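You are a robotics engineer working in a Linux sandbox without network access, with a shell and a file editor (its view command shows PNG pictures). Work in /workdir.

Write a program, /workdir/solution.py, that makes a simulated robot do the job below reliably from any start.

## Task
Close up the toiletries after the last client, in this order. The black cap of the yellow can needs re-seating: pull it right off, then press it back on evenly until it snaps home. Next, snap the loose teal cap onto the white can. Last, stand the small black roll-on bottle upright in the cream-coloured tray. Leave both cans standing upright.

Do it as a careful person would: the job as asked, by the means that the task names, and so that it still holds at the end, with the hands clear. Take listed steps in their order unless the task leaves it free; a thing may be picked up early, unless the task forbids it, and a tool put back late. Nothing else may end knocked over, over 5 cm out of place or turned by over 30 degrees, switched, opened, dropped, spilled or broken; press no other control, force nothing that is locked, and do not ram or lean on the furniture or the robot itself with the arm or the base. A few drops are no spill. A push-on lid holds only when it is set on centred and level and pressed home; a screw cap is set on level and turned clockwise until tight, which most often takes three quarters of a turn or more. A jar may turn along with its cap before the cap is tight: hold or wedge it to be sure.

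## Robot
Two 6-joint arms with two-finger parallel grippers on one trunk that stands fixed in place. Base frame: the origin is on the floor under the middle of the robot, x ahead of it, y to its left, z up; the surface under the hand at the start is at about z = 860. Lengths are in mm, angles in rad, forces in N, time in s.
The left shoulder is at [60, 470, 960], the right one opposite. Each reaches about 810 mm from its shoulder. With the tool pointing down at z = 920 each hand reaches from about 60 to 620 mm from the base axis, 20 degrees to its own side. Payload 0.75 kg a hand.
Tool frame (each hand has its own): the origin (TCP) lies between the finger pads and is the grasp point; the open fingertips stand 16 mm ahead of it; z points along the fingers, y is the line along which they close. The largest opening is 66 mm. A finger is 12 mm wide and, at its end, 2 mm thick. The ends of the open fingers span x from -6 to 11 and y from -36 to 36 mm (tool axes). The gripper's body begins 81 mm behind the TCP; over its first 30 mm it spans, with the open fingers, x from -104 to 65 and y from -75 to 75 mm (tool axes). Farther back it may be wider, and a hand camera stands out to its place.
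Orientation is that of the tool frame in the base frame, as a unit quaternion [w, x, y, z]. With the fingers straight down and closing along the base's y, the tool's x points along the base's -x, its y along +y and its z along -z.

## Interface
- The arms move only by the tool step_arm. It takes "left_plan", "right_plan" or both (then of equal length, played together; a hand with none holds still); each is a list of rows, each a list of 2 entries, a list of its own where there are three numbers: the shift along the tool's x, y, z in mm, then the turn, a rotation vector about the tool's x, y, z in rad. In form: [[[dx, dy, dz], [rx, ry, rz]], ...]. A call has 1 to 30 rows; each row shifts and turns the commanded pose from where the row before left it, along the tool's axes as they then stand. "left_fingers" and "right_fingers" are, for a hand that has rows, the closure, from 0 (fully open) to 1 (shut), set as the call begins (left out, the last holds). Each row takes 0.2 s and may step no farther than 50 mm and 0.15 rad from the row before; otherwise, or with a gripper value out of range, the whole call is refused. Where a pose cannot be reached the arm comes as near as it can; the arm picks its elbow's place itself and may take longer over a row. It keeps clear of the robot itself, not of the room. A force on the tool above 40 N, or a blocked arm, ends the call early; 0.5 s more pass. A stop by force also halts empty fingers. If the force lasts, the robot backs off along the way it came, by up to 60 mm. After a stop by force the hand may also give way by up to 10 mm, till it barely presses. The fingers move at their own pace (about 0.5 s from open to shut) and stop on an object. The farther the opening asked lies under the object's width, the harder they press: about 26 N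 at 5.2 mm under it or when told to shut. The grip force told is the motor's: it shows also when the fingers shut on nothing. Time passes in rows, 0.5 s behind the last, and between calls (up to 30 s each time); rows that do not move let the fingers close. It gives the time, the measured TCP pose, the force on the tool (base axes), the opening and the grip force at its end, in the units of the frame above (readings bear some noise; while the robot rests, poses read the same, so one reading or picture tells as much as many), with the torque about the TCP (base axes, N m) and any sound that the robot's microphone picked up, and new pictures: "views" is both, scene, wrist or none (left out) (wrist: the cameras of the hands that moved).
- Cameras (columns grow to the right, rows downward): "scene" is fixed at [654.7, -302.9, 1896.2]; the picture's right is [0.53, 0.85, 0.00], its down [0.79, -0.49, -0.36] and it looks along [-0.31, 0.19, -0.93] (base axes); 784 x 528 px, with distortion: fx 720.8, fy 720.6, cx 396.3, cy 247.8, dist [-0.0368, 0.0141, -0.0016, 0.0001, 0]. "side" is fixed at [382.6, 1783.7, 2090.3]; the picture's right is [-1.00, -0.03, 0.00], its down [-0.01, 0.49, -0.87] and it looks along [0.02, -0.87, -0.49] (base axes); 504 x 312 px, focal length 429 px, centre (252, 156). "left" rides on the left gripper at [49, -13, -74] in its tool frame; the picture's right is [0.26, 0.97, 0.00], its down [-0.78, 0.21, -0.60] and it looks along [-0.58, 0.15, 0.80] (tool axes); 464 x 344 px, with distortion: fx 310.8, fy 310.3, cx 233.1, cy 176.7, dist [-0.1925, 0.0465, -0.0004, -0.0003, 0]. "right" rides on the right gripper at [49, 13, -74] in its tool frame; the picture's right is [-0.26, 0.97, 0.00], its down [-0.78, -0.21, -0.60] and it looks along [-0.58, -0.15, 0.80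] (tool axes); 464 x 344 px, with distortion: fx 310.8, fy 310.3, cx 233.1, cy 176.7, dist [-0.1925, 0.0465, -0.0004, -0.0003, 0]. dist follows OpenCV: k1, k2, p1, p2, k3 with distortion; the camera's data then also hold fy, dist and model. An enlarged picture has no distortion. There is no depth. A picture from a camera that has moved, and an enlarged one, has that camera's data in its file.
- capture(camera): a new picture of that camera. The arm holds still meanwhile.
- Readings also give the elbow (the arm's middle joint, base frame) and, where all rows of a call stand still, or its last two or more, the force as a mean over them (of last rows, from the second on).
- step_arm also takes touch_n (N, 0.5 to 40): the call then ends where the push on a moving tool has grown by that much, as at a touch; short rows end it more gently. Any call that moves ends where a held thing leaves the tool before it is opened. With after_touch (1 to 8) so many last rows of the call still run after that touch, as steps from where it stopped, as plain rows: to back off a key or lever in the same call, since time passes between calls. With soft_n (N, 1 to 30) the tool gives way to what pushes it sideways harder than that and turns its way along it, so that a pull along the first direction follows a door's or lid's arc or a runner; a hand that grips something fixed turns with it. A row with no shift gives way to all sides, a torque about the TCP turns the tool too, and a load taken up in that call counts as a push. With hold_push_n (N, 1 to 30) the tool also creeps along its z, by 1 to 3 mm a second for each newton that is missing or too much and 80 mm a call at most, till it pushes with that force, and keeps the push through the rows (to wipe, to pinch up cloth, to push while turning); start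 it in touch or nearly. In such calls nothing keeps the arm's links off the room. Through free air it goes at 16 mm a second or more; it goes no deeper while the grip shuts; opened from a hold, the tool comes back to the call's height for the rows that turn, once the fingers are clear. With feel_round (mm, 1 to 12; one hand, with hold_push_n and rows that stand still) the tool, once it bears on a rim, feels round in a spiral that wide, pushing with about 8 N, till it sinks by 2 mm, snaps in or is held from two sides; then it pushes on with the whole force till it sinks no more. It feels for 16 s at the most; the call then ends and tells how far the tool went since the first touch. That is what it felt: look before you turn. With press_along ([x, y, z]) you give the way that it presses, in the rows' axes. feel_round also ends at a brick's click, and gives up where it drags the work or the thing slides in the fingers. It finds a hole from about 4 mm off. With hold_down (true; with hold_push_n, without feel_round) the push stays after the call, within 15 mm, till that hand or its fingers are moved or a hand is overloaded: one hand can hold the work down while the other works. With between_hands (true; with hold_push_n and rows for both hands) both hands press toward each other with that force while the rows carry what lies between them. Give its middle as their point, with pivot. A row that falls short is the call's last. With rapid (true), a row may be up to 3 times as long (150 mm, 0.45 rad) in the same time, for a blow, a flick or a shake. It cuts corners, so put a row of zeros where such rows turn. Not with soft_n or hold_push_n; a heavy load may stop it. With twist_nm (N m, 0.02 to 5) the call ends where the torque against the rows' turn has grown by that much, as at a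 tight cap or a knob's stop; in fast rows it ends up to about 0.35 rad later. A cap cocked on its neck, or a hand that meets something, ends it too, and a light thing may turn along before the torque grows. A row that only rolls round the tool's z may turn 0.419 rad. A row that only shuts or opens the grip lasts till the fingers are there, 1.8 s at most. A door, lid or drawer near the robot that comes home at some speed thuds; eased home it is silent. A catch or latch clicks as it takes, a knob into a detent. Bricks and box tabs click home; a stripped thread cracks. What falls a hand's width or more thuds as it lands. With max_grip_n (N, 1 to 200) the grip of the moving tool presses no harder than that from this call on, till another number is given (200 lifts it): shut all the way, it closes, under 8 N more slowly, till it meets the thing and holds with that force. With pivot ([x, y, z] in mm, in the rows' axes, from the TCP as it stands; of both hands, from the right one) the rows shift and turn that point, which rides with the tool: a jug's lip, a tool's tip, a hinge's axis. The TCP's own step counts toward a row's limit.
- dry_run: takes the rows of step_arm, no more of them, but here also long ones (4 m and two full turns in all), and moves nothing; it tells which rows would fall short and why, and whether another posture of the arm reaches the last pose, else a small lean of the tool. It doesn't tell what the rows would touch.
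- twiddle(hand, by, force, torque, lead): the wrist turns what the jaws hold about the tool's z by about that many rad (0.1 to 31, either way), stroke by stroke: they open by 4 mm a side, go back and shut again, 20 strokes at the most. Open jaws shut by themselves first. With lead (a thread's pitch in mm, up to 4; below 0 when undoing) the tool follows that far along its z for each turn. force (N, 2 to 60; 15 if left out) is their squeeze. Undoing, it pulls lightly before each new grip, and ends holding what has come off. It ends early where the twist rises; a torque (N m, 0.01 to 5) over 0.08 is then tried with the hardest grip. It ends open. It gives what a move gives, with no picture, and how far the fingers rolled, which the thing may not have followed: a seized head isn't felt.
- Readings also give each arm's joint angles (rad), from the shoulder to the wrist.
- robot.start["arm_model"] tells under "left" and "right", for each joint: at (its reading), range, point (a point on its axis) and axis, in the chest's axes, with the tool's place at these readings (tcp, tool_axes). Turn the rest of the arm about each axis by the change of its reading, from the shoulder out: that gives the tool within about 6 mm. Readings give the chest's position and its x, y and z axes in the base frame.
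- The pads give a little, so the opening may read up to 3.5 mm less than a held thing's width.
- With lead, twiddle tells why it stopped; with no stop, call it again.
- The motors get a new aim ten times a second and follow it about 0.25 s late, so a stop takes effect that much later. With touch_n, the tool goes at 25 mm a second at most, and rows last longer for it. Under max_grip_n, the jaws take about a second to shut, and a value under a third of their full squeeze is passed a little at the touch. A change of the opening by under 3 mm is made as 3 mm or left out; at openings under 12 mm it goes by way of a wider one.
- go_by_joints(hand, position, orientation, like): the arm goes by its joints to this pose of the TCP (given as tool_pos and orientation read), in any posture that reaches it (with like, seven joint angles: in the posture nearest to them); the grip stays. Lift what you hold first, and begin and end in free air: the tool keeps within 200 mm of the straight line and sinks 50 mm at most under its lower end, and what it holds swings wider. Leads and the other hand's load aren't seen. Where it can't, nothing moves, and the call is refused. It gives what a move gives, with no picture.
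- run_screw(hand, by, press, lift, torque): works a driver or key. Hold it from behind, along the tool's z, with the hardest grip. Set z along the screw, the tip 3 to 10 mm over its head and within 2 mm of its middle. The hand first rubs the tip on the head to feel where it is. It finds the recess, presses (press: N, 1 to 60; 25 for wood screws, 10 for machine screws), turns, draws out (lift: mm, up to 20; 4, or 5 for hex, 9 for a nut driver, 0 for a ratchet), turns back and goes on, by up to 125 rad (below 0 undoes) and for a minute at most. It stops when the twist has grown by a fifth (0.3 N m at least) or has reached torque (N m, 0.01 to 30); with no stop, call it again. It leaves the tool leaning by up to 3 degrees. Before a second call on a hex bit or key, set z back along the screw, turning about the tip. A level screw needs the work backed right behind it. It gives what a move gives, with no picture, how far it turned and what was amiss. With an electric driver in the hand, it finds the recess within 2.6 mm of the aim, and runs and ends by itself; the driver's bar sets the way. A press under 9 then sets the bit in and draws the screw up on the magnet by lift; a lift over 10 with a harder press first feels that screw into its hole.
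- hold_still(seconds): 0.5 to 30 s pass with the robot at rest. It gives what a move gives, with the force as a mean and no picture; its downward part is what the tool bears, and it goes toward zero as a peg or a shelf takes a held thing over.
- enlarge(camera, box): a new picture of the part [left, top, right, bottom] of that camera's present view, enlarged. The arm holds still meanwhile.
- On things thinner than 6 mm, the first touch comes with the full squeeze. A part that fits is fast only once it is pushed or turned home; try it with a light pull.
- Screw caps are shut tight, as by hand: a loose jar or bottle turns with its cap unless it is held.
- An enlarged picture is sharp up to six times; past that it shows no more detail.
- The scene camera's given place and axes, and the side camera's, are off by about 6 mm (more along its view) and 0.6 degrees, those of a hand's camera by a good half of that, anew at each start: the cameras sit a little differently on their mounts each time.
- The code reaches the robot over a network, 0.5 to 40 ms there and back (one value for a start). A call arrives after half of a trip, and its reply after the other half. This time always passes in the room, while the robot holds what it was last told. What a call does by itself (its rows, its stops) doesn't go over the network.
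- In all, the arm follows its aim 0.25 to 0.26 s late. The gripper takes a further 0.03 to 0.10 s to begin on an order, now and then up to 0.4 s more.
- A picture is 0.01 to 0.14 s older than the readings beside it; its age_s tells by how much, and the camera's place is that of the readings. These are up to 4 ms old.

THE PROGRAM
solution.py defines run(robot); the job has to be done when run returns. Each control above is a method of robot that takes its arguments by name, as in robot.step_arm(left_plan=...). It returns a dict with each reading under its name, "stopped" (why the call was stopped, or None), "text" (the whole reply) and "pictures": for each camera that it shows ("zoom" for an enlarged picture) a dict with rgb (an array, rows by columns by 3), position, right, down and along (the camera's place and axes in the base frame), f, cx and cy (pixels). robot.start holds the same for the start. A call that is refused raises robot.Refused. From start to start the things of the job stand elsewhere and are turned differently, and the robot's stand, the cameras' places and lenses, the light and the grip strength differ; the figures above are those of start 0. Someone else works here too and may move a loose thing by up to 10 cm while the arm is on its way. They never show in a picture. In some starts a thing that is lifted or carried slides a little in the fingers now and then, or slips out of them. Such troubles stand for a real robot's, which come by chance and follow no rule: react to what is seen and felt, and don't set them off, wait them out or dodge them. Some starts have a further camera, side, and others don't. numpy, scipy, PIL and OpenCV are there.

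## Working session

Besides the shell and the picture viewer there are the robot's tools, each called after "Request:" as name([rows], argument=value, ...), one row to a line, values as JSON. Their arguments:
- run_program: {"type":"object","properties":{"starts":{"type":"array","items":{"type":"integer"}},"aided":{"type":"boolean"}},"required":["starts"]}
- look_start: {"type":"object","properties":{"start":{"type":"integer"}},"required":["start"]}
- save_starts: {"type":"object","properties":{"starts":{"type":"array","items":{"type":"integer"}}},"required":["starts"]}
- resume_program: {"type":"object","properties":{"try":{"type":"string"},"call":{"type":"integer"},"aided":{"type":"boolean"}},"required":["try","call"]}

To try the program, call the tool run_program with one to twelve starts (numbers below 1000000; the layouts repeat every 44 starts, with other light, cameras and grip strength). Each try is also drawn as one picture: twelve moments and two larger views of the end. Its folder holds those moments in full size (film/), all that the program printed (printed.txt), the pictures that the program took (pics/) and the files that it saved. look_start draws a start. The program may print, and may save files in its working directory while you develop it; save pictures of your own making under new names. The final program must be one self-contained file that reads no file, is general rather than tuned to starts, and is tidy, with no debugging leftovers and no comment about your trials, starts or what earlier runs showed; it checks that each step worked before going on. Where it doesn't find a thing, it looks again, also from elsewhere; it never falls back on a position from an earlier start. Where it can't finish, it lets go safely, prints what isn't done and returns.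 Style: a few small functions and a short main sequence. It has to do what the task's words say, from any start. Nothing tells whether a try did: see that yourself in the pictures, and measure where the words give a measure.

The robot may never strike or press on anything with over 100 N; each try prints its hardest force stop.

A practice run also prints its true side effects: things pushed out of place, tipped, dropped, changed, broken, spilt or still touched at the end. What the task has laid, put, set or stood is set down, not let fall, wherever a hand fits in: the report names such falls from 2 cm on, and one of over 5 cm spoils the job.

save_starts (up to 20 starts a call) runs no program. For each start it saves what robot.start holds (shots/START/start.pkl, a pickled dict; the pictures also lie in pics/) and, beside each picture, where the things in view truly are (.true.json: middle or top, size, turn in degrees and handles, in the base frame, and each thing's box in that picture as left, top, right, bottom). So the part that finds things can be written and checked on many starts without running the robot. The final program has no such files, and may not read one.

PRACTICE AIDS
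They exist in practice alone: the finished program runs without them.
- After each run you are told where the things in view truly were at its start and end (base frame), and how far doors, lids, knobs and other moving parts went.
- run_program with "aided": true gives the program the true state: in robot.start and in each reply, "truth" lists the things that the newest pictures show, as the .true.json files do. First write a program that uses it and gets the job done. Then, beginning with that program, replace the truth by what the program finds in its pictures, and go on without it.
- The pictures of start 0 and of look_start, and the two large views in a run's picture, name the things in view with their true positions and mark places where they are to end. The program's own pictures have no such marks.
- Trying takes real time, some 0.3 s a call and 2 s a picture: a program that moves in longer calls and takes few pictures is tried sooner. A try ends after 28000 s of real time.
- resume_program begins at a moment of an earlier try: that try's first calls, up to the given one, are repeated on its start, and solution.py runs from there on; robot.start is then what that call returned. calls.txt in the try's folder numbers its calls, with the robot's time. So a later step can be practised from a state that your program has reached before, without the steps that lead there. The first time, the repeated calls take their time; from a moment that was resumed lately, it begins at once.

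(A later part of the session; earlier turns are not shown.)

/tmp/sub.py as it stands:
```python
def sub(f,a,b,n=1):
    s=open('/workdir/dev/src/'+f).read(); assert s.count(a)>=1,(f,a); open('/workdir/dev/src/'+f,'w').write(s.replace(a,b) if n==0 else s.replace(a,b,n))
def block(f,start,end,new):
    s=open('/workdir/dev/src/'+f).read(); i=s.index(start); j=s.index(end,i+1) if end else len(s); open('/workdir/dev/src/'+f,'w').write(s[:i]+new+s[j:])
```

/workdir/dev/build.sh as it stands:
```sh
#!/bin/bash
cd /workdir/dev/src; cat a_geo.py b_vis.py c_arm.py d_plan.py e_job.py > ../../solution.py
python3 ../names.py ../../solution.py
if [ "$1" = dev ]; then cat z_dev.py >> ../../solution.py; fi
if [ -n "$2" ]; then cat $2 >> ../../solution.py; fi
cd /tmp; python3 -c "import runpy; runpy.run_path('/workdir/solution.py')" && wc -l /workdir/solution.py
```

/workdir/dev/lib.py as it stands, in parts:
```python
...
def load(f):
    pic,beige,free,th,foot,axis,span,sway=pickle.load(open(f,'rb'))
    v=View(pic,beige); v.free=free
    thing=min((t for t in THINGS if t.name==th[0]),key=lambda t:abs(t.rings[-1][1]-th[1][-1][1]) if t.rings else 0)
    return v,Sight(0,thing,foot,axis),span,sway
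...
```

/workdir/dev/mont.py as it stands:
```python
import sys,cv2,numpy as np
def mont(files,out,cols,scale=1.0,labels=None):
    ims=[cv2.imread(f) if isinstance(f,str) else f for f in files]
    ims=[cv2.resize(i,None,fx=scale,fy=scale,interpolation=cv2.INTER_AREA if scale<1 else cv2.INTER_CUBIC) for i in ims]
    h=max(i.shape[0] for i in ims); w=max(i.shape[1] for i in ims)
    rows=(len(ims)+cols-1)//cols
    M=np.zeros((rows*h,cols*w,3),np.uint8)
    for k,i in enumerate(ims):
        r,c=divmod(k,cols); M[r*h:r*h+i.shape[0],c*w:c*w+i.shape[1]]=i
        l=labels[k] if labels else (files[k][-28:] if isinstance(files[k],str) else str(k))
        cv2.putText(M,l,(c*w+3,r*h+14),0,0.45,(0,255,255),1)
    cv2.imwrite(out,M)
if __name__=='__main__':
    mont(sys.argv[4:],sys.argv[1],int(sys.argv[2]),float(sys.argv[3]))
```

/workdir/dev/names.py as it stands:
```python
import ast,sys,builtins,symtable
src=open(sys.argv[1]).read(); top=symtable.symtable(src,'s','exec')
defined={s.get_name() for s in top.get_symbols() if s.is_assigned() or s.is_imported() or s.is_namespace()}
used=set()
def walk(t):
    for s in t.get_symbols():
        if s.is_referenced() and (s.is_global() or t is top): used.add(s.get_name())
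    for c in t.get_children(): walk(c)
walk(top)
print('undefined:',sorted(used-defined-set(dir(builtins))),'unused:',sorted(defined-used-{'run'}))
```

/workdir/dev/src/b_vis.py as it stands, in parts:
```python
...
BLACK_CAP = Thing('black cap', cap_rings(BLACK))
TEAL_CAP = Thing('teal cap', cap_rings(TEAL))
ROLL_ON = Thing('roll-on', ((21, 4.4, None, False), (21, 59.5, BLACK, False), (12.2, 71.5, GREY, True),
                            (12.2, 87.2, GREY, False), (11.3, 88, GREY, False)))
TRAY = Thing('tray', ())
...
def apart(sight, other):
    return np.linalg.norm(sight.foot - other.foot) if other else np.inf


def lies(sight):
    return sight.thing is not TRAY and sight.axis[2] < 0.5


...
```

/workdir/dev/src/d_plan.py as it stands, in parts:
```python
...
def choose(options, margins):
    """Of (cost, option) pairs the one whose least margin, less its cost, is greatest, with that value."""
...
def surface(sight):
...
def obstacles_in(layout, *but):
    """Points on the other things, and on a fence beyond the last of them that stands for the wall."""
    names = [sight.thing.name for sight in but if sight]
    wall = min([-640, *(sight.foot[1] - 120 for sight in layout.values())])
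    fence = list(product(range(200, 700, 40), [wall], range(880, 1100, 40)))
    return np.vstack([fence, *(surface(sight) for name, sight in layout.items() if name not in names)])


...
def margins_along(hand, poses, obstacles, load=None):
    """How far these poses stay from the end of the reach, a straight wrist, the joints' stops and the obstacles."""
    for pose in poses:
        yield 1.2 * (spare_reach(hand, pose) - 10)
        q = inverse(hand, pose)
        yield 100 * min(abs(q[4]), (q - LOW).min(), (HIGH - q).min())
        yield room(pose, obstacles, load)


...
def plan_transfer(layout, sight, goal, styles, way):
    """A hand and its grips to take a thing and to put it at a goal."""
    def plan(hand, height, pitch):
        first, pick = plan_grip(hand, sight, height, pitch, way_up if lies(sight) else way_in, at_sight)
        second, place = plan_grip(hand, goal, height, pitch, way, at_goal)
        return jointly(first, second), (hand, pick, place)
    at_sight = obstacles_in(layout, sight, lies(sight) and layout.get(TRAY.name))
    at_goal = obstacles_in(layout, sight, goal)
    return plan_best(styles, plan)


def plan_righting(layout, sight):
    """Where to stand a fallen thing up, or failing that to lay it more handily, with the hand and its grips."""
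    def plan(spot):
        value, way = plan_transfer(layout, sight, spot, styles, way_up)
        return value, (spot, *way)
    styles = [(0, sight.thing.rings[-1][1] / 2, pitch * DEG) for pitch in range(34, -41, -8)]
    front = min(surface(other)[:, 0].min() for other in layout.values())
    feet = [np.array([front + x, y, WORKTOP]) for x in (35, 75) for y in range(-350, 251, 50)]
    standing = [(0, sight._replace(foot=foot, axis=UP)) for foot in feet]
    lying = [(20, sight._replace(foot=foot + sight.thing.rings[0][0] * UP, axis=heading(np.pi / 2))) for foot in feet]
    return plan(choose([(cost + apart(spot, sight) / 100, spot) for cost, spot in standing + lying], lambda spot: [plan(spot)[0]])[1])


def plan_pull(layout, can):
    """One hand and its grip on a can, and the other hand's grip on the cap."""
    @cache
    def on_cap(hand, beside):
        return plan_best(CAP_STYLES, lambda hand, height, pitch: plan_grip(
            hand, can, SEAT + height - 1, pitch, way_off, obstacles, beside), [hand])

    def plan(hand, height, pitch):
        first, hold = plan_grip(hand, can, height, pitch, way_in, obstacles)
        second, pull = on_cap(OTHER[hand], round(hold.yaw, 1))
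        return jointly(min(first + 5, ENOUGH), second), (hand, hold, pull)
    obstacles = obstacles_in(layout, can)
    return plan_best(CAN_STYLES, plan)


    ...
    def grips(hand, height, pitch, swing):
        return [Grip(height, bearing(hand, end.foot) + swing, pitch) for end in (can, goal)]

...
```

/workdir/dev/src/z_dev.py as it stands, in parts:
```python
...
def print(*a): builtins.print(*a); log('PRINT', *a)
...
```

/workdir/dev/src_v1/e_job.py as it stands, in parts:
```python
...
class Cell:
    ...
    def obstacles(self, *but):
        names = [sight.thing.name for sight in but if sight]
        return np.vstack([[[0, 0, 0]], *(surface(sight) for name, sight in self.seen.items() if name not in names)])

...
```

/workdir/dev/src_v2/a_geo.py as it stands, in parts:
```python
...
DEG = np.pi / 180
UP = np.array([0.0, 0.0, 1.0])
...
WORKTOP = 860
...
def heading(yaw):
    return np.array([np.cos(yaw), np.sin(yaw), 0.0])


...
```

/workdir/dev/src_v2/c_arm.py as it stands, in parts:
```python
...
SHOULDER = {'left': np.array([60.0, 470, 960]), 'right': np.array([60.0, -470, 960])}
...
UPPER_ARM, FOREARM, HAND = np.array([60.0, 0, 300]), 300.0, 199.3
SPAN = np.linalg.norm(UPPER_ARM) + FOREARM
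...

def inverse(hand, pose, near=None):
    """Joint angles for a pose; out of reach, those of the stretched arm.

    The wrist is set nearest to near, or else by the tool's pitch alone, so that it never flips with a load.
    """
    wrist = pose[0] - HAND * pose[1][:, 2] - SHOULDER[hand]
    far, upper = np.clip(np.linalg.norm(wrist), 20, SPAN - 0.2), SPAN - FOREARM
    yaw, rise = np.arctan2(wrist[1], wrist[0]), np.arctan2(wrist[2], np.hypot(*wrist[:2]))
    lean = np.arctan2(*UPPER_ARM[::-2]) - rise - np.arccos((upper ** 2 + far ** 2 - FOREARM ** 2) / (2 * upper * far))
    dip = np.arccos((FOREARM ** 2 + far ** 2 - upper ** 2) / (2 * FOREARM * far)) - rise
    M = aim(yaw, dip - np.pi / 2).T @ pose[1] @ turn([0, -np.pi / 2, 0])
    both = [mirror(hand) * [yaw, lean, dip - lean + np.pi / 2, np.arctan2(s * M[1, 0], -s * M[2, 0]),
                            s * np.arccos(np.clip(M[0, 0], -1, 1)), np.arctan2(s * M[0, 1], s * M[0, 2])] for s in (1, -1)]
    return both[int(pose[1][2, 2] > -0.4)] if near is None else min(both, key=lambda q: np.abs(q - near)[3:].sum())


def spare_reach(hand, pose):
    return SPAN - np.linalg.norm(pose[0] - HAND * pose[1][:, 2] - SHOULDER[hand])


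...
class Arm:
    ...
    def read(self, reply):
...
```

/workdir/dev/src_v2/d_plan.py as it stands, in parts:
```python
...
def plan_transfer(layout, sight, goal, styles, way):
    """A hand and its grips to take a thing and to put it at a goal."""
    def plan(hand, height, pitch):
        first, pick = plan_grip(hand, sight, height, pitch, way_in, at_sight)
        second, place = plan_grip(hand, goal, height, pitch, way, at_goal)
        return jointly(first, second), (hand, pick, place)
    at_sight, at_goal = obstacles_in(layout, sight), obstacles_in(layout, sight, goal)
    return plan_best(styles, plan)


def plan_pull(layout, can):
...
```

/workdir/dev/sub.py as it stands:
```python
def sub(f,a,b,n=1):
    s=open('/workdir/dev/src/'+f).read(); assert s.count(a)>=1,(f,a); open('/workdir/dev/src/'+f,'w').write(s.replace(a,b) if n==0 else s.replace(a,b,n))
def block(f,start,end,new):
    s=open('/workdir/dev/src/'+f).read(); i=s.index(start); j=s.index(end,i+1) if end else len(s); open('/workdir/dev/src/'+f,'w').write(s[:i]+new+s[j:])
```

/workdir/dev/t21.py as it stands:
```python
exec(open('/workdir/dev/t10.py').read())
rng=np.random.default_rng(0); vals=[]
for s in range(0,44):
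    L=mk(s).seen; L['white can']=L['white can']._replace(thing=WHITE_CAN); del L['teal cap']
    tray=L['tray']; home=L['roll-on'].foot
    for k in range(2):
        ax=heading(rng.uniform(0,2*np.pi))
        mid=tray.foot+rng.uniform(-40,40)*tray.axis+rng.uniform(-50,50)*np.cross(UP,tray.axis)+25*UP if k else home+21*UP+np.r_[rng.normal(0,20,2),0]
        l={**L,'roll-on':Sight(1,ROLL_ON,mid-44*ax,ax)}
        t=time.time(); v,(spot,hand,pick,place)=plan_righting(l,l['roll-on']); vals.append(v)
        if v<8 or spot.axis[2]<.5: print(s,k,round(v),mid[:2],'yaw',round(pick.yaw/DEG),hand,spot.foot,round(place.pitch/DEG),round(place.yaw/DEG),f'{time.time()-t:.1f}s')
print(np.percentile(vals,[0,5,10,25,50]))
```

```bash
cd /workdir; dev/lg 025_start0 28 75 | grep -v CONFIRM | cut -c1-200
```

```text
 28 glide t=52 r [500.3 -326.6 926.7] q5=1.64 F=[25 8 1] w=65.7 e=[-0.1 0.5 -1.3] r=0.2
 29 glide t=54 r [500.1 -326.1 891.3] q5=1.53 F=[3 0 6] w=65.7 e=[-0.3 1 4.3] r=0.6
 30 grasp.fingers t=56 r [500.1 -326 890.9] q5=1.53 F=[-12 -4 5] w=40.0
 31 glide t=57 r [498.1 -327.3 908.3] q5=1.58 F=[0 1 -10] w=40.0 e=[-2 -1.3 -0.6] r=0.4
 TRUE Ro(501,-326,z869,t90)
 SEE d06 roll-on s=0.44 top=[518.4 -321.4 897.5] d=[1.8 1.7 -3.9] tilt=[54.9 16.2]
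 SEE d07 roll-on s=0.68 top=[523.1 -321.2 893.8] d=[6.5 2 -7.6] tilt=[55.3 15.1]
 33 glide t=59 r [498.4 -327.1 963.6] q5=1.74 F=[1 0 -8] w=40.0 e=[0.3 0.2 -0.1] r=0.1
 34 jump t=60 r [433.3 -347.1 1141.8] q5=2.19 F=[1 2 -9] w=40.0 e=[11 4.8 -8.2]
 35 jump t=62 r [275.4 -256.3 1147.2] q5=1.85 F=[11 10 10] w=40.0 e=[3.3 1.6 -2.8]
 36 REFUSED go_by_joints it found no way there; nothing moved
 37 jump t=68 r [361.9 -309.8 1250.2] q5=0.12 F=[11 4 5] w=40.0
 38 jump t=70 r [346.3 -360.5 1144.8] q5=-0.21 F=[9 2 1] w=40.0 e=[-2.3 -1.9 -2.4]
 39 REFUSED go_by_joints it found no way there; nothing moved
 40 jump t=76 r [348.1 -361 967.1] q5=-0.73 F=[0 -1 12] w=40.0 e=[-0.5 -2.4 0.7]
 TRUE Ro(357,-359,z925,t3)
 SEE d08 roll-on s=0.64 top=[361.1 -356.6 992.8] d=[-0.4 0.1 -0.3] tilt=[0.5 0.4]
 42 glide t=78 r [348.6 -358.7 904.3] q5=-1.30 F=[2 3 11] w=40.0 e=[-0.5 -0.1 -0.3] r=0.1
 43 glide t=79 r [350.2 -359.5 906.9] q5=-1.39 F=[-0 -3 -4] w=40.0 stopped in row 3 (right hand): the force on the tool passed its limit at 50 N (the readings are from after the stop); the commanded p
PRINT Setback: stopped in row 3 (right hand): the force on the tool passed its limit at 50 N (the readings are from after the stop); the commanded pose is now the measured one
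 44 REFUSED go_by_joints it found no way there; nothing moved
 45 jump t=86 r [350.4 -351.8 1123.8] q5=-0.18 F=[6 4 -5] w=40.0
 46 jump t=87 r [348.4 -356.1 1149.3] q5=-0.14 F=[4 2 -8] w=39.7 e=[-1.8 3.4 -0.7]
 47 REFUSED go_by_joints it found no way there; nothing moved
 48 jump t=88 r [360.7 -345.7 1189.8] q5=-0.01 F=[-8 -4 -9] w=39.7 right hand out of reach, approached as far as the arm can: row 3 (row 3: the arm can't take that pose from this posture; short by 19.
PRINT Setback: a pose was out of reach
 49 REFUSED go_by_joints it found no way there; nothing moved
 50 jump t=94 r [336.4 -307 1198.8] q5=1.77 F=[-8 -9 -14] w=39.7
 51 jump t=96 r [270.9 -256.3 1198.7] q5=2.02 F=[-9 -10 -15] w=39.7 e=[-1.2 1.6 8.9]
 52 jump t=97 r [274.2 -255.2 1147.3] q5=1.85 F=[10 11 10] w=39.7 e=[2.1 2.7 -2.7]
 53 jump t=99 r [436.8 -345.8 1145.2] q5=2.14 F=[-21 -8 -16] w=39.7 e=[1.2 0.5 -2.1]
 54 jump t=100 r [493.5 -326.3 962.9] q5=1.61 F=[3 1 5] w=39.7 e=[0.9 1.2 -3]
 TRUE Ro(497,-326,z920,t85) Tr(383,-125,z860,t0)
 SEE d09 roll-on s=0.67 top=[519.6 -320.7 951] d=[0.1 -0.2 -0.1] tilt=[55 15.6]
 56 glide t=102 r [492.9 -327.5 899.4] q5=1.42 F=[2 2 5] w=39.7 e=[0.4 0 -4.4] r=0.2
 57 glide t=103 r [493.8 -327.4 891.7] q5=1.39 F=[4 1 10] w=40.0 e=[1.3 0.1 1.9] r=0.5
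 58 glide t=104 r [494.4 -327.4 891] q5=1.38 F=[10 4 22] w=39.7 e=[1.9 0.1 7.2] r=1.1
 59 touch_down.relax t=104 r [494.5 -327.2 891.2] q5=1.38 F=[-8 -4 0] w=39.7
 60 release.relax t=105 r [494.5 -327.1 891.2] q5=1.38 F=[-6 -2 1] w=39.7
 61 release.fingers t=107 r [494.8 -327 891.1] q5=1.38 F=[1 -1 1] w=65.7
 62 glide t=108 r [503 -317.9 954.4] q5=1.60 F=[1 -1 -8] w=65.7 e=[0.7 0.3 -5.7] r=0.7
 63 jump t=110 r [439.7 -339.4 1145.4] q5=2.15 F=[1 0 -8] w=65.7 e=[2.9 1.2 -4.6]
 64 jump t=112 r [60.3 -182.2 1147.7] q5=1.85 F=[2 15 10] w=65.7 e=[0.3 2.8 -2.3]
 TRUE Ro(499,-326,z851,t90)
 SURVEY yellow can* [583 -111] 0.72 | tray [399 -132] 0.75 | roll-on [462 -334] LIES 10 0.50 | white can [550 65] 0.46 | teal cap [402 222] 0.68 |
 PLAN plan_righting (15.6 ([374 -350 860][0 0 1] right h44/y10/p26 h44/y1/p26))
 66 jump t=130 r [438.5 -346.1 1132] q5=2.20 F=[-23 -6 -16] w=65.7 e=[37.8 13.7 -15.7]
 67 jump t=131 r [506.8 -325.6 978.5] q5=2.13 F=[-19 -6 -3] w=65.7 e=[1.4 0.4 -2.5]
 SEE d10 roll-on s=0.54 top=[514.6 -320.2 885.8] d=[-9.5 2.5 4.8] tilt=[54.7 17]
 69 glide t=134 r [497.7 -326.7 931.7] q5=1.90 F=[22 8 -0] w=65.7 e=[1.2 -0.9 -8.4] r=0.6
 SEE d11 roll-on s=0.53 top=[514 -320.9 884.9] d=[-0.6 -0.7 -0.9] tilt=[54.8 16.7]
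 71 glide t=135 r [495.6 -325.5 928.3] q5=1.88 F=[25 7 0] w=65.7 e=[-0.2 0.9 -1] r=0.5
 72 glide t=137 r [495.9 -324.3 892.2] q5=1.76 F=[4 1 6] w=65.7 e=[0.1 2.1 3.9] r=0.6
 73 grasp.fingers t=139 r [495.4 -324.6 890.6] q5=1.75 F=[-3 -1 6] w=39.7
 74 glide t=140 r [495.2 -324.6 908.4] q5=1.81 F=[0 0 -10] w=39.7 e=[-0.2 0 -0.2] r=0.3
 TRUE Ro(498,-324,z869,t90)
 SEE d12 roll-on s=0.41 top=[514.8 -318.2 898.7] d=[1.1 2.6 -4] tilt=[54.8 16.7]
 SEE d13 roll-on s=0.63 top=[518.9 -318.3 894.2] d=[5.2 2.6 -8.5] tilt=[55 16.1]
```

```bash
cd /workdir; for s in 0 1 4 8 24; do echo == $s; grep "DROPPED\|SURVEY\|PLAN plan_r" runs/025_start$s/out.txt | cut -c1-190 | sed 's/yellow can[^|]*|//; s/white can[^|]*|//; s/teal cap[^|]*|//' | head -5; done
cat > dev/src/x5.py <<'E'

# resume after a slip of the roll-on
_main = _run
def _run(robot):
    global Cell
    robot.start = dict(robot.start, pictures={c: robot.capture(camera=c)['pictures'][c] for c in ('left', 'right', 'scene')})
    cell = Cell(robot); cell.placed = {BLACK_CAP, TEAL_CAP}; cell.lifted = {ROLL_ON}
    Cell = lambda robot: cell
    _main(robot)
E
dev/build.sh dev x5.py; sed -n '105,112p' runs/024_start68/calls.txt | cut -c1-120
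```

```text
== 0
   SURVEY tray [ 411. -163.] 0.77 |  roll-on [ 474. -361.] 0.61 |  
DROPPED 0.1
   SURVEY tray [ 411. -163.] 0.77 |   roll-on [ 468. -335.] LIES 10 0.51 | 
   PLAN plan_righting (14.4 ([ 371. -350.  860.][0. 0. 1.] right h44/y10/p18 h44/y21/p18))
   SURVEY  tray [ 399. -132.] 0.75 | roll-on [ 462. -334.] LIES 10 0.50 |  
== 1
   SURVEY  tray [ 352. -153.] 0.62 | roll-on [ 362. -344.] 0.54 |  
DROPPED 0.9
   SURVEY  tray [ 355. -154.] 0.59 |  roll-on [ 362. -180.] LIES -40 0.47 | 
   PLAN plan_righting (26.9 ([ 308. -300.  860.][0. 0. 1.] right h44/y-40/p34 h44/y54/p34))
   SURVEY  tray [ 355. -154.] 0.61 |  roll-on [ 321. -309.] 0.53 | 
== 4
   SURVEY  tray [ 376. -277.] 0.62 | roll-on [ 345. -541.] 0.60 |  
DROPPED 1.0
   SURVEY  tray [ 375. -278.] 0.54 |  roll-on [ 377. -252.] LIES 180 0.47 | 
   PLAN plan_righting (26.9 ([295. -50. 860.][0. 0. 1.] right h44/y180/p34 h44/y41/p34))
   SURVEY tray [ 377. -277.] 0.67 |   roll-on [ 471. -279.] LIES 150 0.45 | 
== 8
   SURVEY tray [ 496. -299.] 0.74 | roll-on [ 317. -407.] 0.70 |   
DROPPED 0.9
   SURVEY tray [ 494. -301.] 0.65 |   roll-on [ 482. -276.] LIES 90 0.42 | 
   PLAN plan_righting (-21.0 ([ 398. -150.  860.][0. 0. 1.] right h44/y90/p26 h44/y13/p26))
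   SURVEY tray [ 494. -301.] 0.66 |   roll-on [ 482. -276.] LIES 90 0.42 | 
== 24
   SURVEY tray [ 478. -284.] 0.73 |   roll-on [ 326. -436.] 0.49 | 
DROPPED 0.1
   SURVEY tray [ 478. -284.] 0.73 |   roll-on [ 349. -440.] LIES -40 0.43 | 
   PLAN plan_righting (12.4 ([371. -50. 860.][0. 0. 1.] right h44/y-40/p18 h44/y54/p18))
   SURVEY tray [ 478. -284.] 0.72 |   roll-on [364. -41.] 0.49 | 
undefined: [] unused: []
1281 /workdir/solution.py
105 131.8 s go_by_joints
106 132.5 s step_arm
107 134.5 s step_arm
108 136.0 s step_arm
109 137.1 s go_by_joints
110 139.3 s go_by_joints
111 139.4 s capture
112 142.6 s enlarge
```

Request:
resume_program(try="024_start68", call=110, aided=true)

```text
start 68: the program ran to its end; ended at 256 s after 73 calls; force stops 0; side effects: none; picture: runs/026_start68/film.png
truly, at the start (base frame, mm): mousse can middle [460.0, -141.0, 950.0], turned -13.0 degrees; dry shampoo can middle [573.0, 56.0, 950.0], turned 2.0 degrees; roll on bottle middle [316.0, -445.0, 904.0], turned 68.0 degrees; sorting tray top [464.0, -287.0, 864.0], turned -86.0 degrees; mousse cap middle [460.0, -141.0, 1035.0], turned -13.0 degrees; sorting tray middle [464.0, -287.0, 882.0], turned -86.0 degrees; dry shampoo cap middle [440.0, 180.0, 884.0], turned -90.0 degrees; bath sponge middle [450.0, -500.0, 876.0]; teal gel nail stand middle [630.0, 400.0, 873.0], turned -90.0 degrees
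truly, at the end (base frame, mm): mousse can middle [460.0, -142.0, 950.0], turned -13.0 degrees; dry shampoo can middle [573.0, 56.0, 950.0], turned 2.0 degrees; roll on bottle middle [473.0, -290.0, 908.0], turned 111.0 degrees; sorting tray top [464.0, -287.0, 864.0], turned -86.0 degrees; mousse cap middle [460.0, -142.0, 1035.0], turned -13.0 degrees
truly, parts that move: battery charger switch turns from 0 (shut) to 20 (open) degrees: 0 at the start, 0 to 0 on the way, 0 at the end; water flosser switch turns from 0 (shut) to 20 (open) degrees: -0 at the start, -0 to -0 on the way, -0 at the end; lipstick drawer slides from 0 (shut) to 400 (open) mm: 0 at the start, 0 to 0 on the way, 0 at the end; battery drawer slides from 0 (shut) to 400 (open) mm: 0 at the start, 0 to 0 on the way, 0 at the end
Setback: the roll-on slipped in the fingers
All done
```

```bash
cd /workdir; dev/lg 026_start68 0 80 | grep -v CONFIRM | grep "SURVEY\|PLAN\|TRUE\|PRINT\|stopped\|grasp\|release.f\|REFUSED" | cut -c1-170 | sed 's/q5=[-0-9.]* //; s/yellow can[^|]*|//; s/white can[^|]*|//'; echo; dev/lg 025_start4 20 100 | grep "SURVEY\|PLAN\|TRUE\|PRINT\|stopped\|grasp\|release.f\|REFUSED\|SEE" | cut -c1-170 | sed 's/q5=[-0-9.]* //; s/yellow can[^|]*|//; s/white can[^|]*|//' | head -24
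```

```text
 TRUE Y(460,-142,z860,t0) W(573,56,z860,t0) Ro(493,-316,z863,t90) Bc(460,-142,z1011,t0)
 SURVEY  tray [491 -277] 0.56 |  roll-on [490 -346] LIES 60 0.34 |
 PLAN plan_righting (11.7 ([460 0 860][0 0 1] right h44/y60/p26 h44/y30/p26))
 TRUE Tr(464,-287,z860,t0) Tc(573,56,z1011,t0)
 13 grasp.fingers t=165 r [474.1 -303.6 882.9] F=[-2 -2 6] w=39.2
 TRUE Ro(474,-306,z870,t90)
 16 glide t=168 r [473.2 -304.1 952] F=[10 4 3] w=0.0 stopped in row 4 (right hand): the held thing left the tool; the commanded pose is now the measured one
PRINT Setback: the roll-on slipped in the fingers
 18 release.fingers t=171 r [474.1 -304.1 955.8] F=[5 3 -6] w=65.9
 TRUE Ro(490,-310,z862,t90)
 SURVEY   tray [492 -279] 0.53 | roll-on [486 -339] LIES 60 0.33 |
 PLAN plan_righting (-2.2 ([462 0 860][0 0 1] right h44/y60/p34 h44/y29/p34))
 32 grasp.fingers t=202 r [474.5 -300 882.6] F=[-4 -2 6] w=39.2
 TRUE Ro(476,-300,z871,t90)
 TRUE Ro(427,5,z916,t3)
 44 release.fingers t=215 r [433.9 -4 904.2] F=[-3 -4 0] w=65.9
 TRUE Ro(429,8,z860,t0)
 SURVEY tray [491 -278] 0.75 |   roll-on [448 18] 0.58 |
 PLAN plan_transfer (25.8 (right h42/y42/p70 h42/y64/p70))
 57 grasp.fingers t=239 r [431.5 6.7 905.6] F=[4 3 6] w=39.6
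 TRUE Ro(430,9,z873,t0)
 TRUE Ro(473,-291,z922,t4)
 69 release.fingers t=251 r [477 -291.3 915.1] F=[4 1 1] w=65.9
 TRUE Ro(473,-290,z864,t0)
 SURVEY  tray [492 -280] 0.60 |  roll-on [494 -279] 0.52 |
PRINT All done

 TRUE Ro(337,-256,z860,t90) Tr(382,-277,z860,t0)
 SURVEY  tray [375 -278] 0.54 |  roll-on [377 -252] LIES 180 0.47 | teal cap [431 185] 0.61 |
 PLAN plan_righting (26.9 ([295 -50 860][0 0 1] right h44/y180/p34 h44/y41/p34))
 SEE d04 roll-on s=0.71 top=[312.5 -251.1 878.2] d=[-1.7 1 -2.8] tilt=[-57.2 -3.2]
 TRUE Ro(437,-259,z860,t90) Tr(385,-277,z860,t0)
 SEE d05 roll-on s=0.33 top=[312.3 -241 893.5] d=[-0.2 10.1 15.3] tilt=[-57.2 -3.2]
PRINT Setback: the roll-on is not where it was
 32 release.fingers t=57 r [331.2 -253.1 931.6] F=[-1 -2 -3] w=65.7
 SURVEY tray [377 -277] 0.67 |   roll-on [471 -279] LIES 150 0.45 | teal cap [431 185] 0.59 |
 PLAN plan_righting (26.9 ([296 -50 860][0 0 1] right h44/y150/p34 h44/y41/p34))
 SEE d06 roll-on s=0.72 top=[417.8 -246.2 881] d=[1.5 1.6 0] tilt=[-51.6 24.6]
 SEE d07 roll-on s=0.69 top=[417.4 -248.5 883.5] d=[-0.3 -2.3 2.4] tilt=[-51.7 24.5]
 45 grasp.fingers t=88 r [427.3 -277.4 893.2] F=[3 1 6] w=40.1
 TRUE Ro(431,-276,z878,t90)
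 SEE d08 roll-on s=0.61 top=[409.6 -265.3 895.8] d=[3.3 4.3 -3.6] tilt=[-50.4 27.1]
 TRUE Ro(431,-277,z896,t90)
 SEE d09 roll-on s=0.66 top=[409.6 -265.9 912.7] d=[0.1 -1.4 -0.7] tilt=[-51.2 25.5]
 51 REFUSED go_by_joints it found no way there; nothing moved
 TRUE Ro(302,-45,z933,t5)
 SEE d10 roll-on s=0.62 top=[299.6 -44.2 996.7] d=[0.1 0.7 -0.2] tilt=[-0.9 0.3]
 61 release.fingers t=107 r [290.4 -51.2 897.9] F=[0 0 -1] w=65.7
 TRUE Ro(303,-40,z860,t0)
 SURVEY  tray [377 -277] 0.65 |  roll-on [296 -36] 0.44 | teal cap [431 185] 0.60 |
 PLAN plan_transfer (28.6 (right h42/y62/p70 h42/y41/p70))
```

```bash
cd /workdir; dev/lg 025_start4 24 36 | cut -c1-170; python3 dev/mont.py /tmp/m.png 3 0.6 runs/025_start4/d04.jpg runs/025_start4/d05.jpg runs/025_start4/d06.jpg
```

```text
 26 jump t=51 r [333 -247.2 1148.3] q5=1.38 F=[6 12 9] w=65.7 e=[-0.2 1.4 -1.3]
 27 jump t=52 r [334.9 -249.4 980.9] q5=0.88 F=[0 0 6] w=65.7 e=[1.7 -0.8 -0.1]
 SEE d04 roll-on s=0.71 top=[312.5 -251.1 878.2] d=[-1.7 1 -2.8] tilt=[-57.2 -3.2]
 29 glide t=55 r [331.3 -252.4 932.6] q5=0.71 F=[-0 2 8] w=65.7 e=[-0.2 2 -0.2] r=0.2
 TRUE Ro(437,-259,z860,t90) Tr(385,-277,z860,t0)
 SEE d05 roll-on s=0.33 top=[312.3 -241 893.5] d=[-0.2 10.1 15.3] tilt=[-57.2 -3.2]
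PRINT Setback: the roll-on is not where it was
 31 release.relax t=56 r [331.1 -253.2 931.4] q5=0.70 F=[-1 -3 -4] w=65.7
 32 release.fingers t=57 r [331.2 -253.1 931.6] q5=0.70 F=[-1 -2 -3] w=65.7
 33 glide t=59 r [294.2 -256.7 989.4] q5=0.94 F=[3 1 -11] w=65.7 e=[0.9 -1.3 -1] r=0.2
 34 jump t=60 r [292.9 -254.6 1148.8] q5=1.42 F=[1 2 -9] w=65.7 e=[-1.3 2.1 -1.2]
 35 jump t=62 r [60.5 -184.8 1149.5] q5=1.85 F=[1 -11 -11] w=65.7 e=[0.5 0.2 -0.5]
 CONFIRM scene white can [568.2 90.8 860] 0.37 True
 SURVEY tray [377 -277] 0.67 | yellow can* [469 26] 0.65 | white can [568 91] 0.37 | roll-on [471 -279] LIES 150 0.45 | teal cap [431 185] 0.59 |
 PLAN plan_righting (26.9 ([296 -50 860][0 0 1] right h44/y150/p34 h44/y41/p34))
```

View /tmp/m.png

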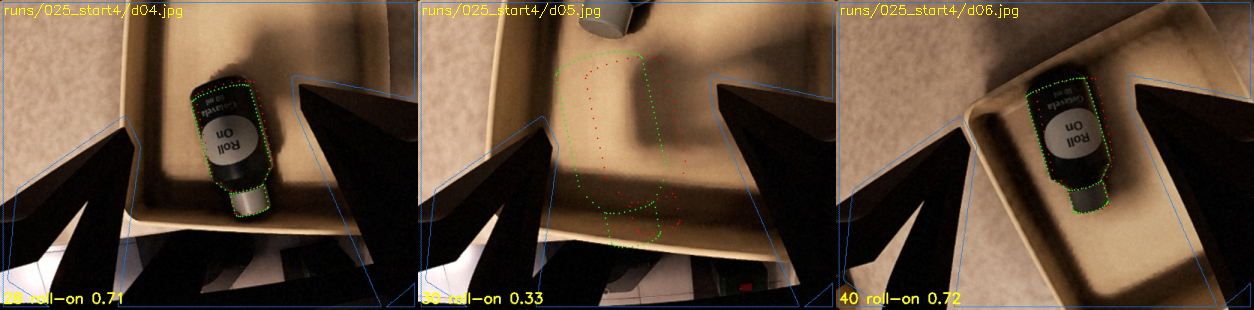

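```bash
cd /workdir; dev/lg 025_start0 76 100 | grep -v "CONFIRM\|SEE" | cut -c1-200; python3 - <<'E'
import pickle
for n,name,fr,kw,r in pickle.load(open('/workdir/runs/025_start0/rec.pkl','rb')):
    if n in (38,40,42,43) or r.get('stopped') and n>60: print(n,r['right_joint angles'],r['right_elbow'])
E
```

```text
 76 glide t=142 r [495.1 -324.7 964.4] q5=1.97 F=[0 0 -8] w=39.7 e=[-0.1 -0.1 -1] r=0.0
 77 jump t=143 r [435.6 -343.6 1131.7] q5=2.19 F=[3 2 -6] w=39.7 e=[35.4 12.8 -18.3]
 78 jump t=144 r [274.6 -255.9 1146.8] q5=1.85 F=[11 10 10] w=39.7 e=[2.5 2 -3.2]
 79 REFUSED go_by_joints it found no way there; nothing moved
 80 jump t=150 r [354.4 -353.4 1139.9] q5=-0.85 F=[15 16 3] w=39.7 the right upper arm leant on something, up to 9 N e=[1.9 1.8 -6.9]
 81 jump t=152 r [351.5 -354.9 968.4] q5=-0.76 F=[3 -2 8] w=39.7 the right upper arm leant on something, up to 11 N e=[-1 0.3 -1.4]
 TRUE Ro(361,-357,z926,t3)
 83 glide t=157 r [353.1 -356.5 907] q5=-0.95 F=[-0 2 9] w=39.7 e=[0 -1.2 -0.7] r=0.3
 84 glide t=158 r [355.3 -355.9 900.9] q5=-1.01 F=[-2 -1 20] w=39.7 e=[2.2 -0.6 7.2] r=1.6
 85 touch_down.relax t=159 r [355.6 -355.7 901] q5=-1.01 F=[1 -0 0] w=39.7
 86 release.relax t=160 r [355.6 -355.8 901] q5=-1.01 F=[0 -0 0] w=39.7
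 87 release.fingers t=161 r [355.7 -355.7 901.3] q5=-1.01 F=[-1 0 1] w=65.7
 88 glide t=163 r [291.4 -357 926.3] q5=-1.08 F=[7 10 -11] w=65.7 e=[1.3 -0.6 0.5] r=0.2
 89 jump t=164 r [306.9 -334.4 1056] q5=-1.18 F=[5 8 2] w=65.7 the right upper arm leant on something, up to 55 N hardest press of base, trunk or arm so far: 53 N stopped (right hand): the arm was blo
PRINT Setback: stopped (right hand): the arm was blocked (upper arm on something outside); the commanded pose is now the measured one
 90 jump t=166 r [311.9 -322 1120.3] q5=-1.27 F=[2 10 4] w=65.7 the right upper arm leant on something, up to 45 N hardest press of base, trunk or arm so far: 53 N stopped (right hand): the force on t
PRINT Setback: stopped (right hand): the force on the tool passed its limit at 40 N (the readings are from after the stop); the commanded pose is now the measured one
 91 jump t=166 r [312.2 -320.8 1144.6] q5=-1.32 F=[6 10 -9] w=65.7 the right upper arm leant on something, up to 23 N hardest press of base, trunk or arm so far: 53 N e=[0.3 1.2 -5.4]
 92 jump t=171 r [273.2 -257.9 1149.7] q5=1.85 F=[-8 -8 -12] w=65.7 the right upper arm leant on something, up to 16 N hardest press of base, trunk or arm so far: 53 N e=[1.1 -0 -0.3]
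 93 jump t=172 r [60.3 -184.4 1147.5] q5=1.86 F=[1 14 10] w=65.7 hardest press of base, trunk or arm so far: 53 N e=[0.3 0.6 -2.5]
 TRUE Ro(366,-356,z860,t0)
 SURVEY tray [400 -133] 0.74 | yellow can* [583 -111] 0.72 | white can [550 65] 0.45 | roll-on [377 -356] 0.53 | teal cap [402 222] 0.68 |
 PLAN plan_transfer (28.6 (right h42/y20/p70 h42/y55/p70))
 95 jump t=184 r [293 -386.2 1049.8] q5=1.21 F=[10 5 7] w=65.7 hardest press of base, trunk or arm so far: 53 N e=[1.1 0.1 -0.2]
 96 jump t=185 r [293 -386.6 933.3] q5=0.76 F=[-1 -1 7] w=65.7 hardest press of base, trunk or arm so far: 53 N e=[1.1 -0.3 1.3]
 98 glide t=187 r [326.7 -367 913.7] q5=0.62 F=[-9 -5 -1] w=65.7 hardest press of base, trunk or arm so far: 53 N e=[0.1 0.1 1.6] r=0.4
100 glide t=188 r [358.1 -358 903.4] q5=0.57 F=[-11 -3 -0] w=65.7 hardest press of base, trunk or arm so far: 53 N e=[1 -0.5 0] r=0.3
38 [0.389, -0.855, 0.0, 2.457, 2.969, -0.209, -2.964] [-112.9, -541.2, 1202.0]
40 [0.377, -0.38, 0.0, 2.922, 0.033, -0.735, -0.038] [7.9, -491.1, 1260.9]
42 [0.374, 0.145, 0.0, 2.955, 0.009, -1.304, -0.014] [155.0, -433.0, 1247.9]
43 [0.36, 0.19, 0.0, 2.955, -0.005, -1.391, 0.009] [168.0, -429.1, 1243.0]
89 [1.199, -0.572, 0.0, 2.566, 1.773, -1.176, -1.265] [19.1, -575.0, 1244.1]
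90 [1.199, -0.572, 0.0, 2.323, 1.894, -1.274, -1.571] [19.0, -575.2, 1245.2]
```

```bash
cd /workdir; grep -c "leant" runs/0[12]*/out.txt | grep -v ":0"; python3 - <<'E'
import pickle,glob,numpy as np
P=[]
for f in sorted(glob.glob('/workdir/runs/0[12]*/rec.pkl')):
    for n,name,fr,kw,r in pickle.load(open(f,'rb')):
        if 'right_elbow' in r:
            e=r['right_elbow']
            if 'leant' in r['text'] and 'right' in [l for l in r['text'].split('\n') if 'leant' in l][0]: print(f.split('/')[-2],n,np.round(e),[l for l in r['text'].split('\n') if 'leant' in l][0][:60])
            elif e[1]<-485: P.append((f.split('/')[-2],n,*np.round(e)))
best={}
for p in P:
    if p[0] not in best or p[3]<best[p[0]][3]: best[p[0]]=p
for p in sorted(best.values(),key=lambda p:p[3])[:14]: print(*p)
E
```

```text
runs/022_start20/out.txt:1
runs/025_start0/out.txt:6
022_start20 2 [  13. -470. 1262.] the right forearm leant on something, up to 45 N
025_start0 80 [ -37. -571. 1232.] the right upper arm leant on something, up to 9 N
025_start0 81 [  24. -508. 1261.] the right upper arm leant on something, up to 11 N
025_start0 89 [  19. -575. 1244.] the right upper arm leant on something, up to 55 N
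025_start0 90 [  19. -575. 1245.] the right upper arm leant on something, up to 45 N
025_start0 91 [  19. -575. 1245.] the right upper arm leant on something, up to 23 N
025_start0 92 [  69. -461. 1266.] the right upper arm leant on something, up to 16 N
025_start0 38 -113.0 -541.0 1202.0
025_start1 47 -53.0 -540.0 1235.0
017_start10 111 -68.0 -536.0 1230.0
017_start13 113 -46.0 -533.0 1240.0
023_start28 371 -78.0 -533.0 1225.0
025_start4 22 10.0 -523.0 1257.0
025_start8 5 -126.0 -517.0 1199.0
017_start11 77 60.0 -509.0 1263.0
017_start15 86 60.0 -509.0 1263.0
017_start16 80 60.0 -509.0 1263.0
017_start18 79 60.0 -509.0 1263.0
017_start7 83 60.0 -509.0 1263.0
017_start9 106 60.0 -509.0 1263.0
018_start17 31 60.0 -509.0 1263.0
```

```bash
cd /workdir; cat > /tmp/p.py <<'E'
exec(open('/workdir/dev/sub.py').read())
sub('c_arm.py','''def spare_reach(hand, pose):
    return SPAN - np.linalg.norm(pose[0] - HAND * pose[1][:, 2] - SHOULDER[hand])
''','''def spare_reach(hand, pose):
    return SPAN - np.linalg.norm(wrist_at(hand, pose))
''')
sub('c_arm.py','''def inverse(hand''','''def wrist_at(hand, pose):
    """The wrist's place, from the shoulder."""
    return pose[0] - HAND * pose[1][:, 2] - SHOULDER[hand]


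def inverse(hand''')
sub('c_arm.py',"    wrist = pose[0] - HAND * pose[1][:, 2] - SHOULDER[hand]\n","    wrist = wrist_at(hand, pose)\n")
sub('d_plan.py','''    """How far these poses stay from the end of the reach, a straight wrist, the joints' stops and the obstacles."""
    for pose in poses:
        yield 1.2 * (spare_reach(hand, pose) - 10)
''','''    """How far these poses stay from both ends of the reach, a straight wrist, the joints' stops and the obstacles."""
    for pose in poses:
        yield 1.2 * (spare_reach(hand, pose) - 10)
        yield np.hypot(*wrist_at(hand, pose)[:2]) - 140
''')
block('d_plan.py','def plan_righting','def plan_pull','''def plan_righting(layout, sight, origin):
    """Where to stand a fallen thing up, or failing that to lay it more handily, with the hand and its grips."""
    def plan(spot):
        pitches = range(-30, 31, 10) if lies(spot) else (30, 34, 38)
        styles = [(0, sight.thing.rings[-1][1] / 2, pitch * DEG) for pitch in pitches]
        value, way = plan_transfer(layout, sight, spot, styles, way_up)
        return value, (spot, *way)
    front = min(surface(other)[:, 0].min() for other in (origin, *layout.values()))
    feet = [np.array([front + x, y, WORKTOP]) for x in (30, 70) for y in range(-350, 251, 50)] + [np.r_[origin.foot[:2], WORKTOP]]
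    standing = [(0, sight._replace(foot=foot, axis=UP)) for foot in feet]
    lying = [(20, sight._replace(foot=foot + sight.thing.rings[0][0] * UP, axis=heading(np.pi / 2))) for foot in feet]
    return plan(choose([(cost + apart(spot, sight) / 100, spot) for cost, spot in standing + lying], lambda spot: [plan(spot)[0]])[1])


''')
sub('d_plan.py','''    at_sight = obstacles_in(layout, sight, lies(sight) and layout.get(TRAY.name))
    at_goal = obstacles_in(layout, sight, goal)
''','''    at_sight, at_goal = obstacles_in(layout, sight), obstacles_in(layout, sight, goal)
    if lies(sight):  # the fingers may brush the tray's wall beside it
        at_sight = at_sight[np.abs((at_sight - sight.foot) @ sight.axis - 35) + (at_sight[:, 2] - WORKTOP - 45).clip(0) * 9 > 70]
''')
E
python3 /tmp/p.py; sed -i "s/plan_righting(l,l\['roll-on'\])/plan_righting(l,l['roll-on'],L['roll-on'])/" dev/t21.py; python3 dev/t21.py | head -50; cat dev/t12.py | head -30
```

```text
0 1 30 [ 349. -141.] yaw 6 right [311. -50. 881.] -10 90 1.5s
1 1 30 [ 400. -160.] yaw -23 right [254.   0. 881.] -20 90 1.2s
2 0 -19 [ 258. -537.] yaw -51 right [ 262. -512.  860.] 38 -72 1.4s
2 1 30 [ 467. -327.] yaw 63 right [ 311. -350.  881.] -10 90 0.7s
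3 0 -16 [ 505. -342.] yaw 108 right [ 420. -350.  860.] 30 38 1.6s
3 1 -5 [ 506. -218.] yaw 45 right [ 420. -350.  881.] -20 90 1.6s
4 0 -17 [ 353. -559.] yaw -138 right [ 351. -544.  860.] 38 -44 1.5s
4 1 30 [ 395. -295.] yaw -7 right [ 340. -150.  881.] -10 90 1.0s
5 1 30 [ 543. -281.] yaw -100 right [ 435. -150.  881.] -10 90 1.0s
6 0 30 [ 480. -284.] yaw 175 right [ 429. -350.  881.] -20 90 1.0s
6 1 30 [ 479. -158.] yaw 129 right [ 429. -350.  881.] -10 90 1.1s
7 1 30 [ 445. -278.] yaw -40 right [ 392. -150.  881.] 10 90 1.0s
8 0 30 [ 345. -393.] yaw 30 right [ 319. -400.  881.] -30 90 0.8s
8 1 29 [ 549. -299.] yaw 86 right [ 319. -400.  881.] -20 90 1.1s
9 1 30 [ 386. -203.] yaw -73 right [ 342. -100.  881.] -10 90 0.9s
11 0 30 [ 346. -403.] yaw 72 right [ 329. -150.  881.] 0 90 1.0s
11 1 30 [ 396. -203.] yaw 38 right [ 329. -150.  881.] 0 90 1.1s
12 1 30 [ 580. -395.] yaw -2 right [ 370. -350.  881.] -20 90 0.8s
14 0 30 [ 349. -547.] yaw -104 right [345.   0. 881.] -30 90 1.1s
15 1 30 [ 318. -349.] yaw -15 right [ 252. -200.  881.] -10 90 1.0s
16 0 30 [ 303. -473.] yaw -40 right [ 260. -150.  881.] -10 90 1.1s
16 1 30 [ 312. -313.] yaw 84 right [ 300. -150.  881.] -10 90 1.2s
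17 0 12 [ 501. -389.] yaw 96 right [ 522. -406.  881.] -30 90 1.5s
17 1 -38 [ 666. -205.] yaw -25 right [ 522. -406.  881.] -30 90 1.5s
18 1 30 [ 589. -275.] yaw 6 right [ 396. -250.  881.] -20 90 0.7s
19 1 30 [ 382. -228.] yaw 24 right [ 311. -100.  881.] -10 90 1.1s
20 1 -66 [ 675. -216.] yaw 87 right [ 458. -300.  881.] -30 90 1.2s
21 0 30 [ 378. -475.] yaw 45 right [ 376. -480.  881.] -20 90 0.8s
22 0 -17 [ 473. -383.] yaw 104 right [414. -50. 860.] 38 30 1.4s
23 0 3 [ 345. -358.] yaw -161 right [ 392. -383.  860.] 38 55 1.5s
23 1 6 [ 432. -189.] yaw 52 right [372.   0. 860.] 30 36 1.5s
24 0 30 [ 322. -452.] yaw 16 right [ 304. -200.  881.] -20 90 0.9s
24 1 25 [ 448. -249.] yaw -61 right [ 325. -200.  881.] 20 90 1.4s
25 0 -17 [ 419. -396.] yaw 28 right [390. -50. 860.] 38 22 1.6s
26 0 30 [ 282. -452.] yaw -49 right [ 276. -450.  881.] -30 90 0.7s
27 0 30 [ 312. -512.] yaw -81 right [ 323. -507.  881.] -20 90 0.9s
27 1 30 [ 387. -258.] yaw -49 right [ 332. -150.  881.] -10 90 0.9s
28 1 30 [ 470. -289.] yaw 66 right [ 310. -300.  881.] -30 90 0.8s
29 0 30 [ 338. -475.] yaw -120 right [ 326. -472.  881.] -30 90 0.8s
30 1 30 [ 512. -244.] yaw 60 right [ 362. -200.  881.] -10 90 0.7s
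31 1 30 [ 418. -230.] yaw -171 right [ 357. -100.  881.] 0 90 1.1s
32 1 30 [ 396. -173.] yaw -82 right [340. -50. 881.] -10 90 0.9s
33 1 30 [ 462. -136.] yaw 70 right [ 380. -515.  881.] -20 90 1.3s
34 1 30 [ 484. -168.] yaw 140 right [363. -50. 881.] -10 90 1.1s
35 0 30 [ 413. -451.] yaw 32 right [ 410. -497.  881.] -20 90 0.8s
35 1 30 [ 454. -209.] yaw 170 right [ 371. -100.  881.] 0 90 1.0s
36 1 30 [ 348. -272.] yaw 25 right [ 323. -150.  881.] -10 90 1.0s
37 1 -30 [ 596. -227.] yaw 114 right [ 464. -350.  860.] 30 -3 1.3s
38 1 -5 [ 497. -246.] yaw -152 right [ 374. -200.  860.] 34 21 1.3s
39 1 30 [ 557. -264.] yaw -13 right [ 428. -150.  881.] -10 90 1.0s
exec(open('/workdir/dev/t10.py').read())
def cyl(c,r,h): return np.array([[c[0]+r*np.cos(a),c[1]+r*np.sin(a),860+z] for a in np.arange(0,6.28,0.3) for z in np.linspace(0,h,int(h/15)+2)])
def clutter(L):
    t=L['teal cap'].foot[:2]
    return np.vstack([cyl(t+o,r,h) for o,r,h in (((230,20),46,70),((240,-142),8,50),((240,-206),8,50),((260,-110),8,50),((260,-174),8,50),((300,-360),16,222),((210,120),16,70),((270,140),16,70),((190,220),30,26),((10,-680),50,32))])
G=[]
def gap(poses,load=None):
    for pose in poses:
        local=(C-pose[0])@pose[1]; d=np.linalg.norm(np.maximum(BOXES[:,:1]-local,local-BOXES[:,1:]).clip(0),axis=2).min(0)
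        if load: d=np.minimum(d,np.linalg.norm((C-to_base(pose,load).foot)[:,:2],axis=1)-25)
        G.append((d.min(),(C[d.argmin()]-L0['teal cap'].foot)[:2]))
def at(h,s,grip,way): p=hold_pose(s,grip); gap([p,drawn_back(p),*way(h,p)])
def shown(L,name,plan):
    o=''
    for _ in range(4):
        can,spot=plan_move(L,L[name],plan)
        if spot is can: return L,plan(L),o
        w,(a,g1,g2)=plan_slide(L,can,spot); o+=f'(v0 {plan(L)[0]:.0f}; {can.thing.name[0]}{(spot.foot-can.foot)[:2]} {w:.0f} {a[0]} {g(a,can.foot,g1)})'
        at(a,can,g1,way_in); at(a,spot,g2,way_in); p=hold_pose(can,g1); gap(between(p,hold_pose(spot,g2)),to_tool(p,can))
        L={**L,can.thing.name:spot}
    return L,plan(L),o+'LOOP'
def worst():
    d,w=min(G,key=lambda t:t[0]); G.clear(); return f' !!{d:.0f}{w}' if d<25 else ''
for s in (range(int(sys.argv[1]),44,2) if len(sys.argv)==2 else map(int,sys.argv[2:])):
    L0=mk(s).seen; t0=time.time(); C=clutter(L0)
    L,(v,(a,h,p)),o=shown(L0,'yellow can',lambda L:plan_pull(L,L['yellow can'])); f=L['yellow can'].foot
    at(a,L['yellow can'],h,way_in); at(OTHER[a],L['yellow can'],p,way_off)
    o=f'{s:2d} Y {v:3.0f} {o} {a[0]} {g(a,f,h)} / {g(OTHER[a],f,p)[5:]}'+worst()
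    L={**L,'yellow can':L0['yellow can']}
    L,(v,(arm,pick,place)),o2=shown(L,'white can',lambda L:plan_transfer(L, L['teal cap'], raised(L['white can'],SEAT), CAP_STYLES, way_on))
```

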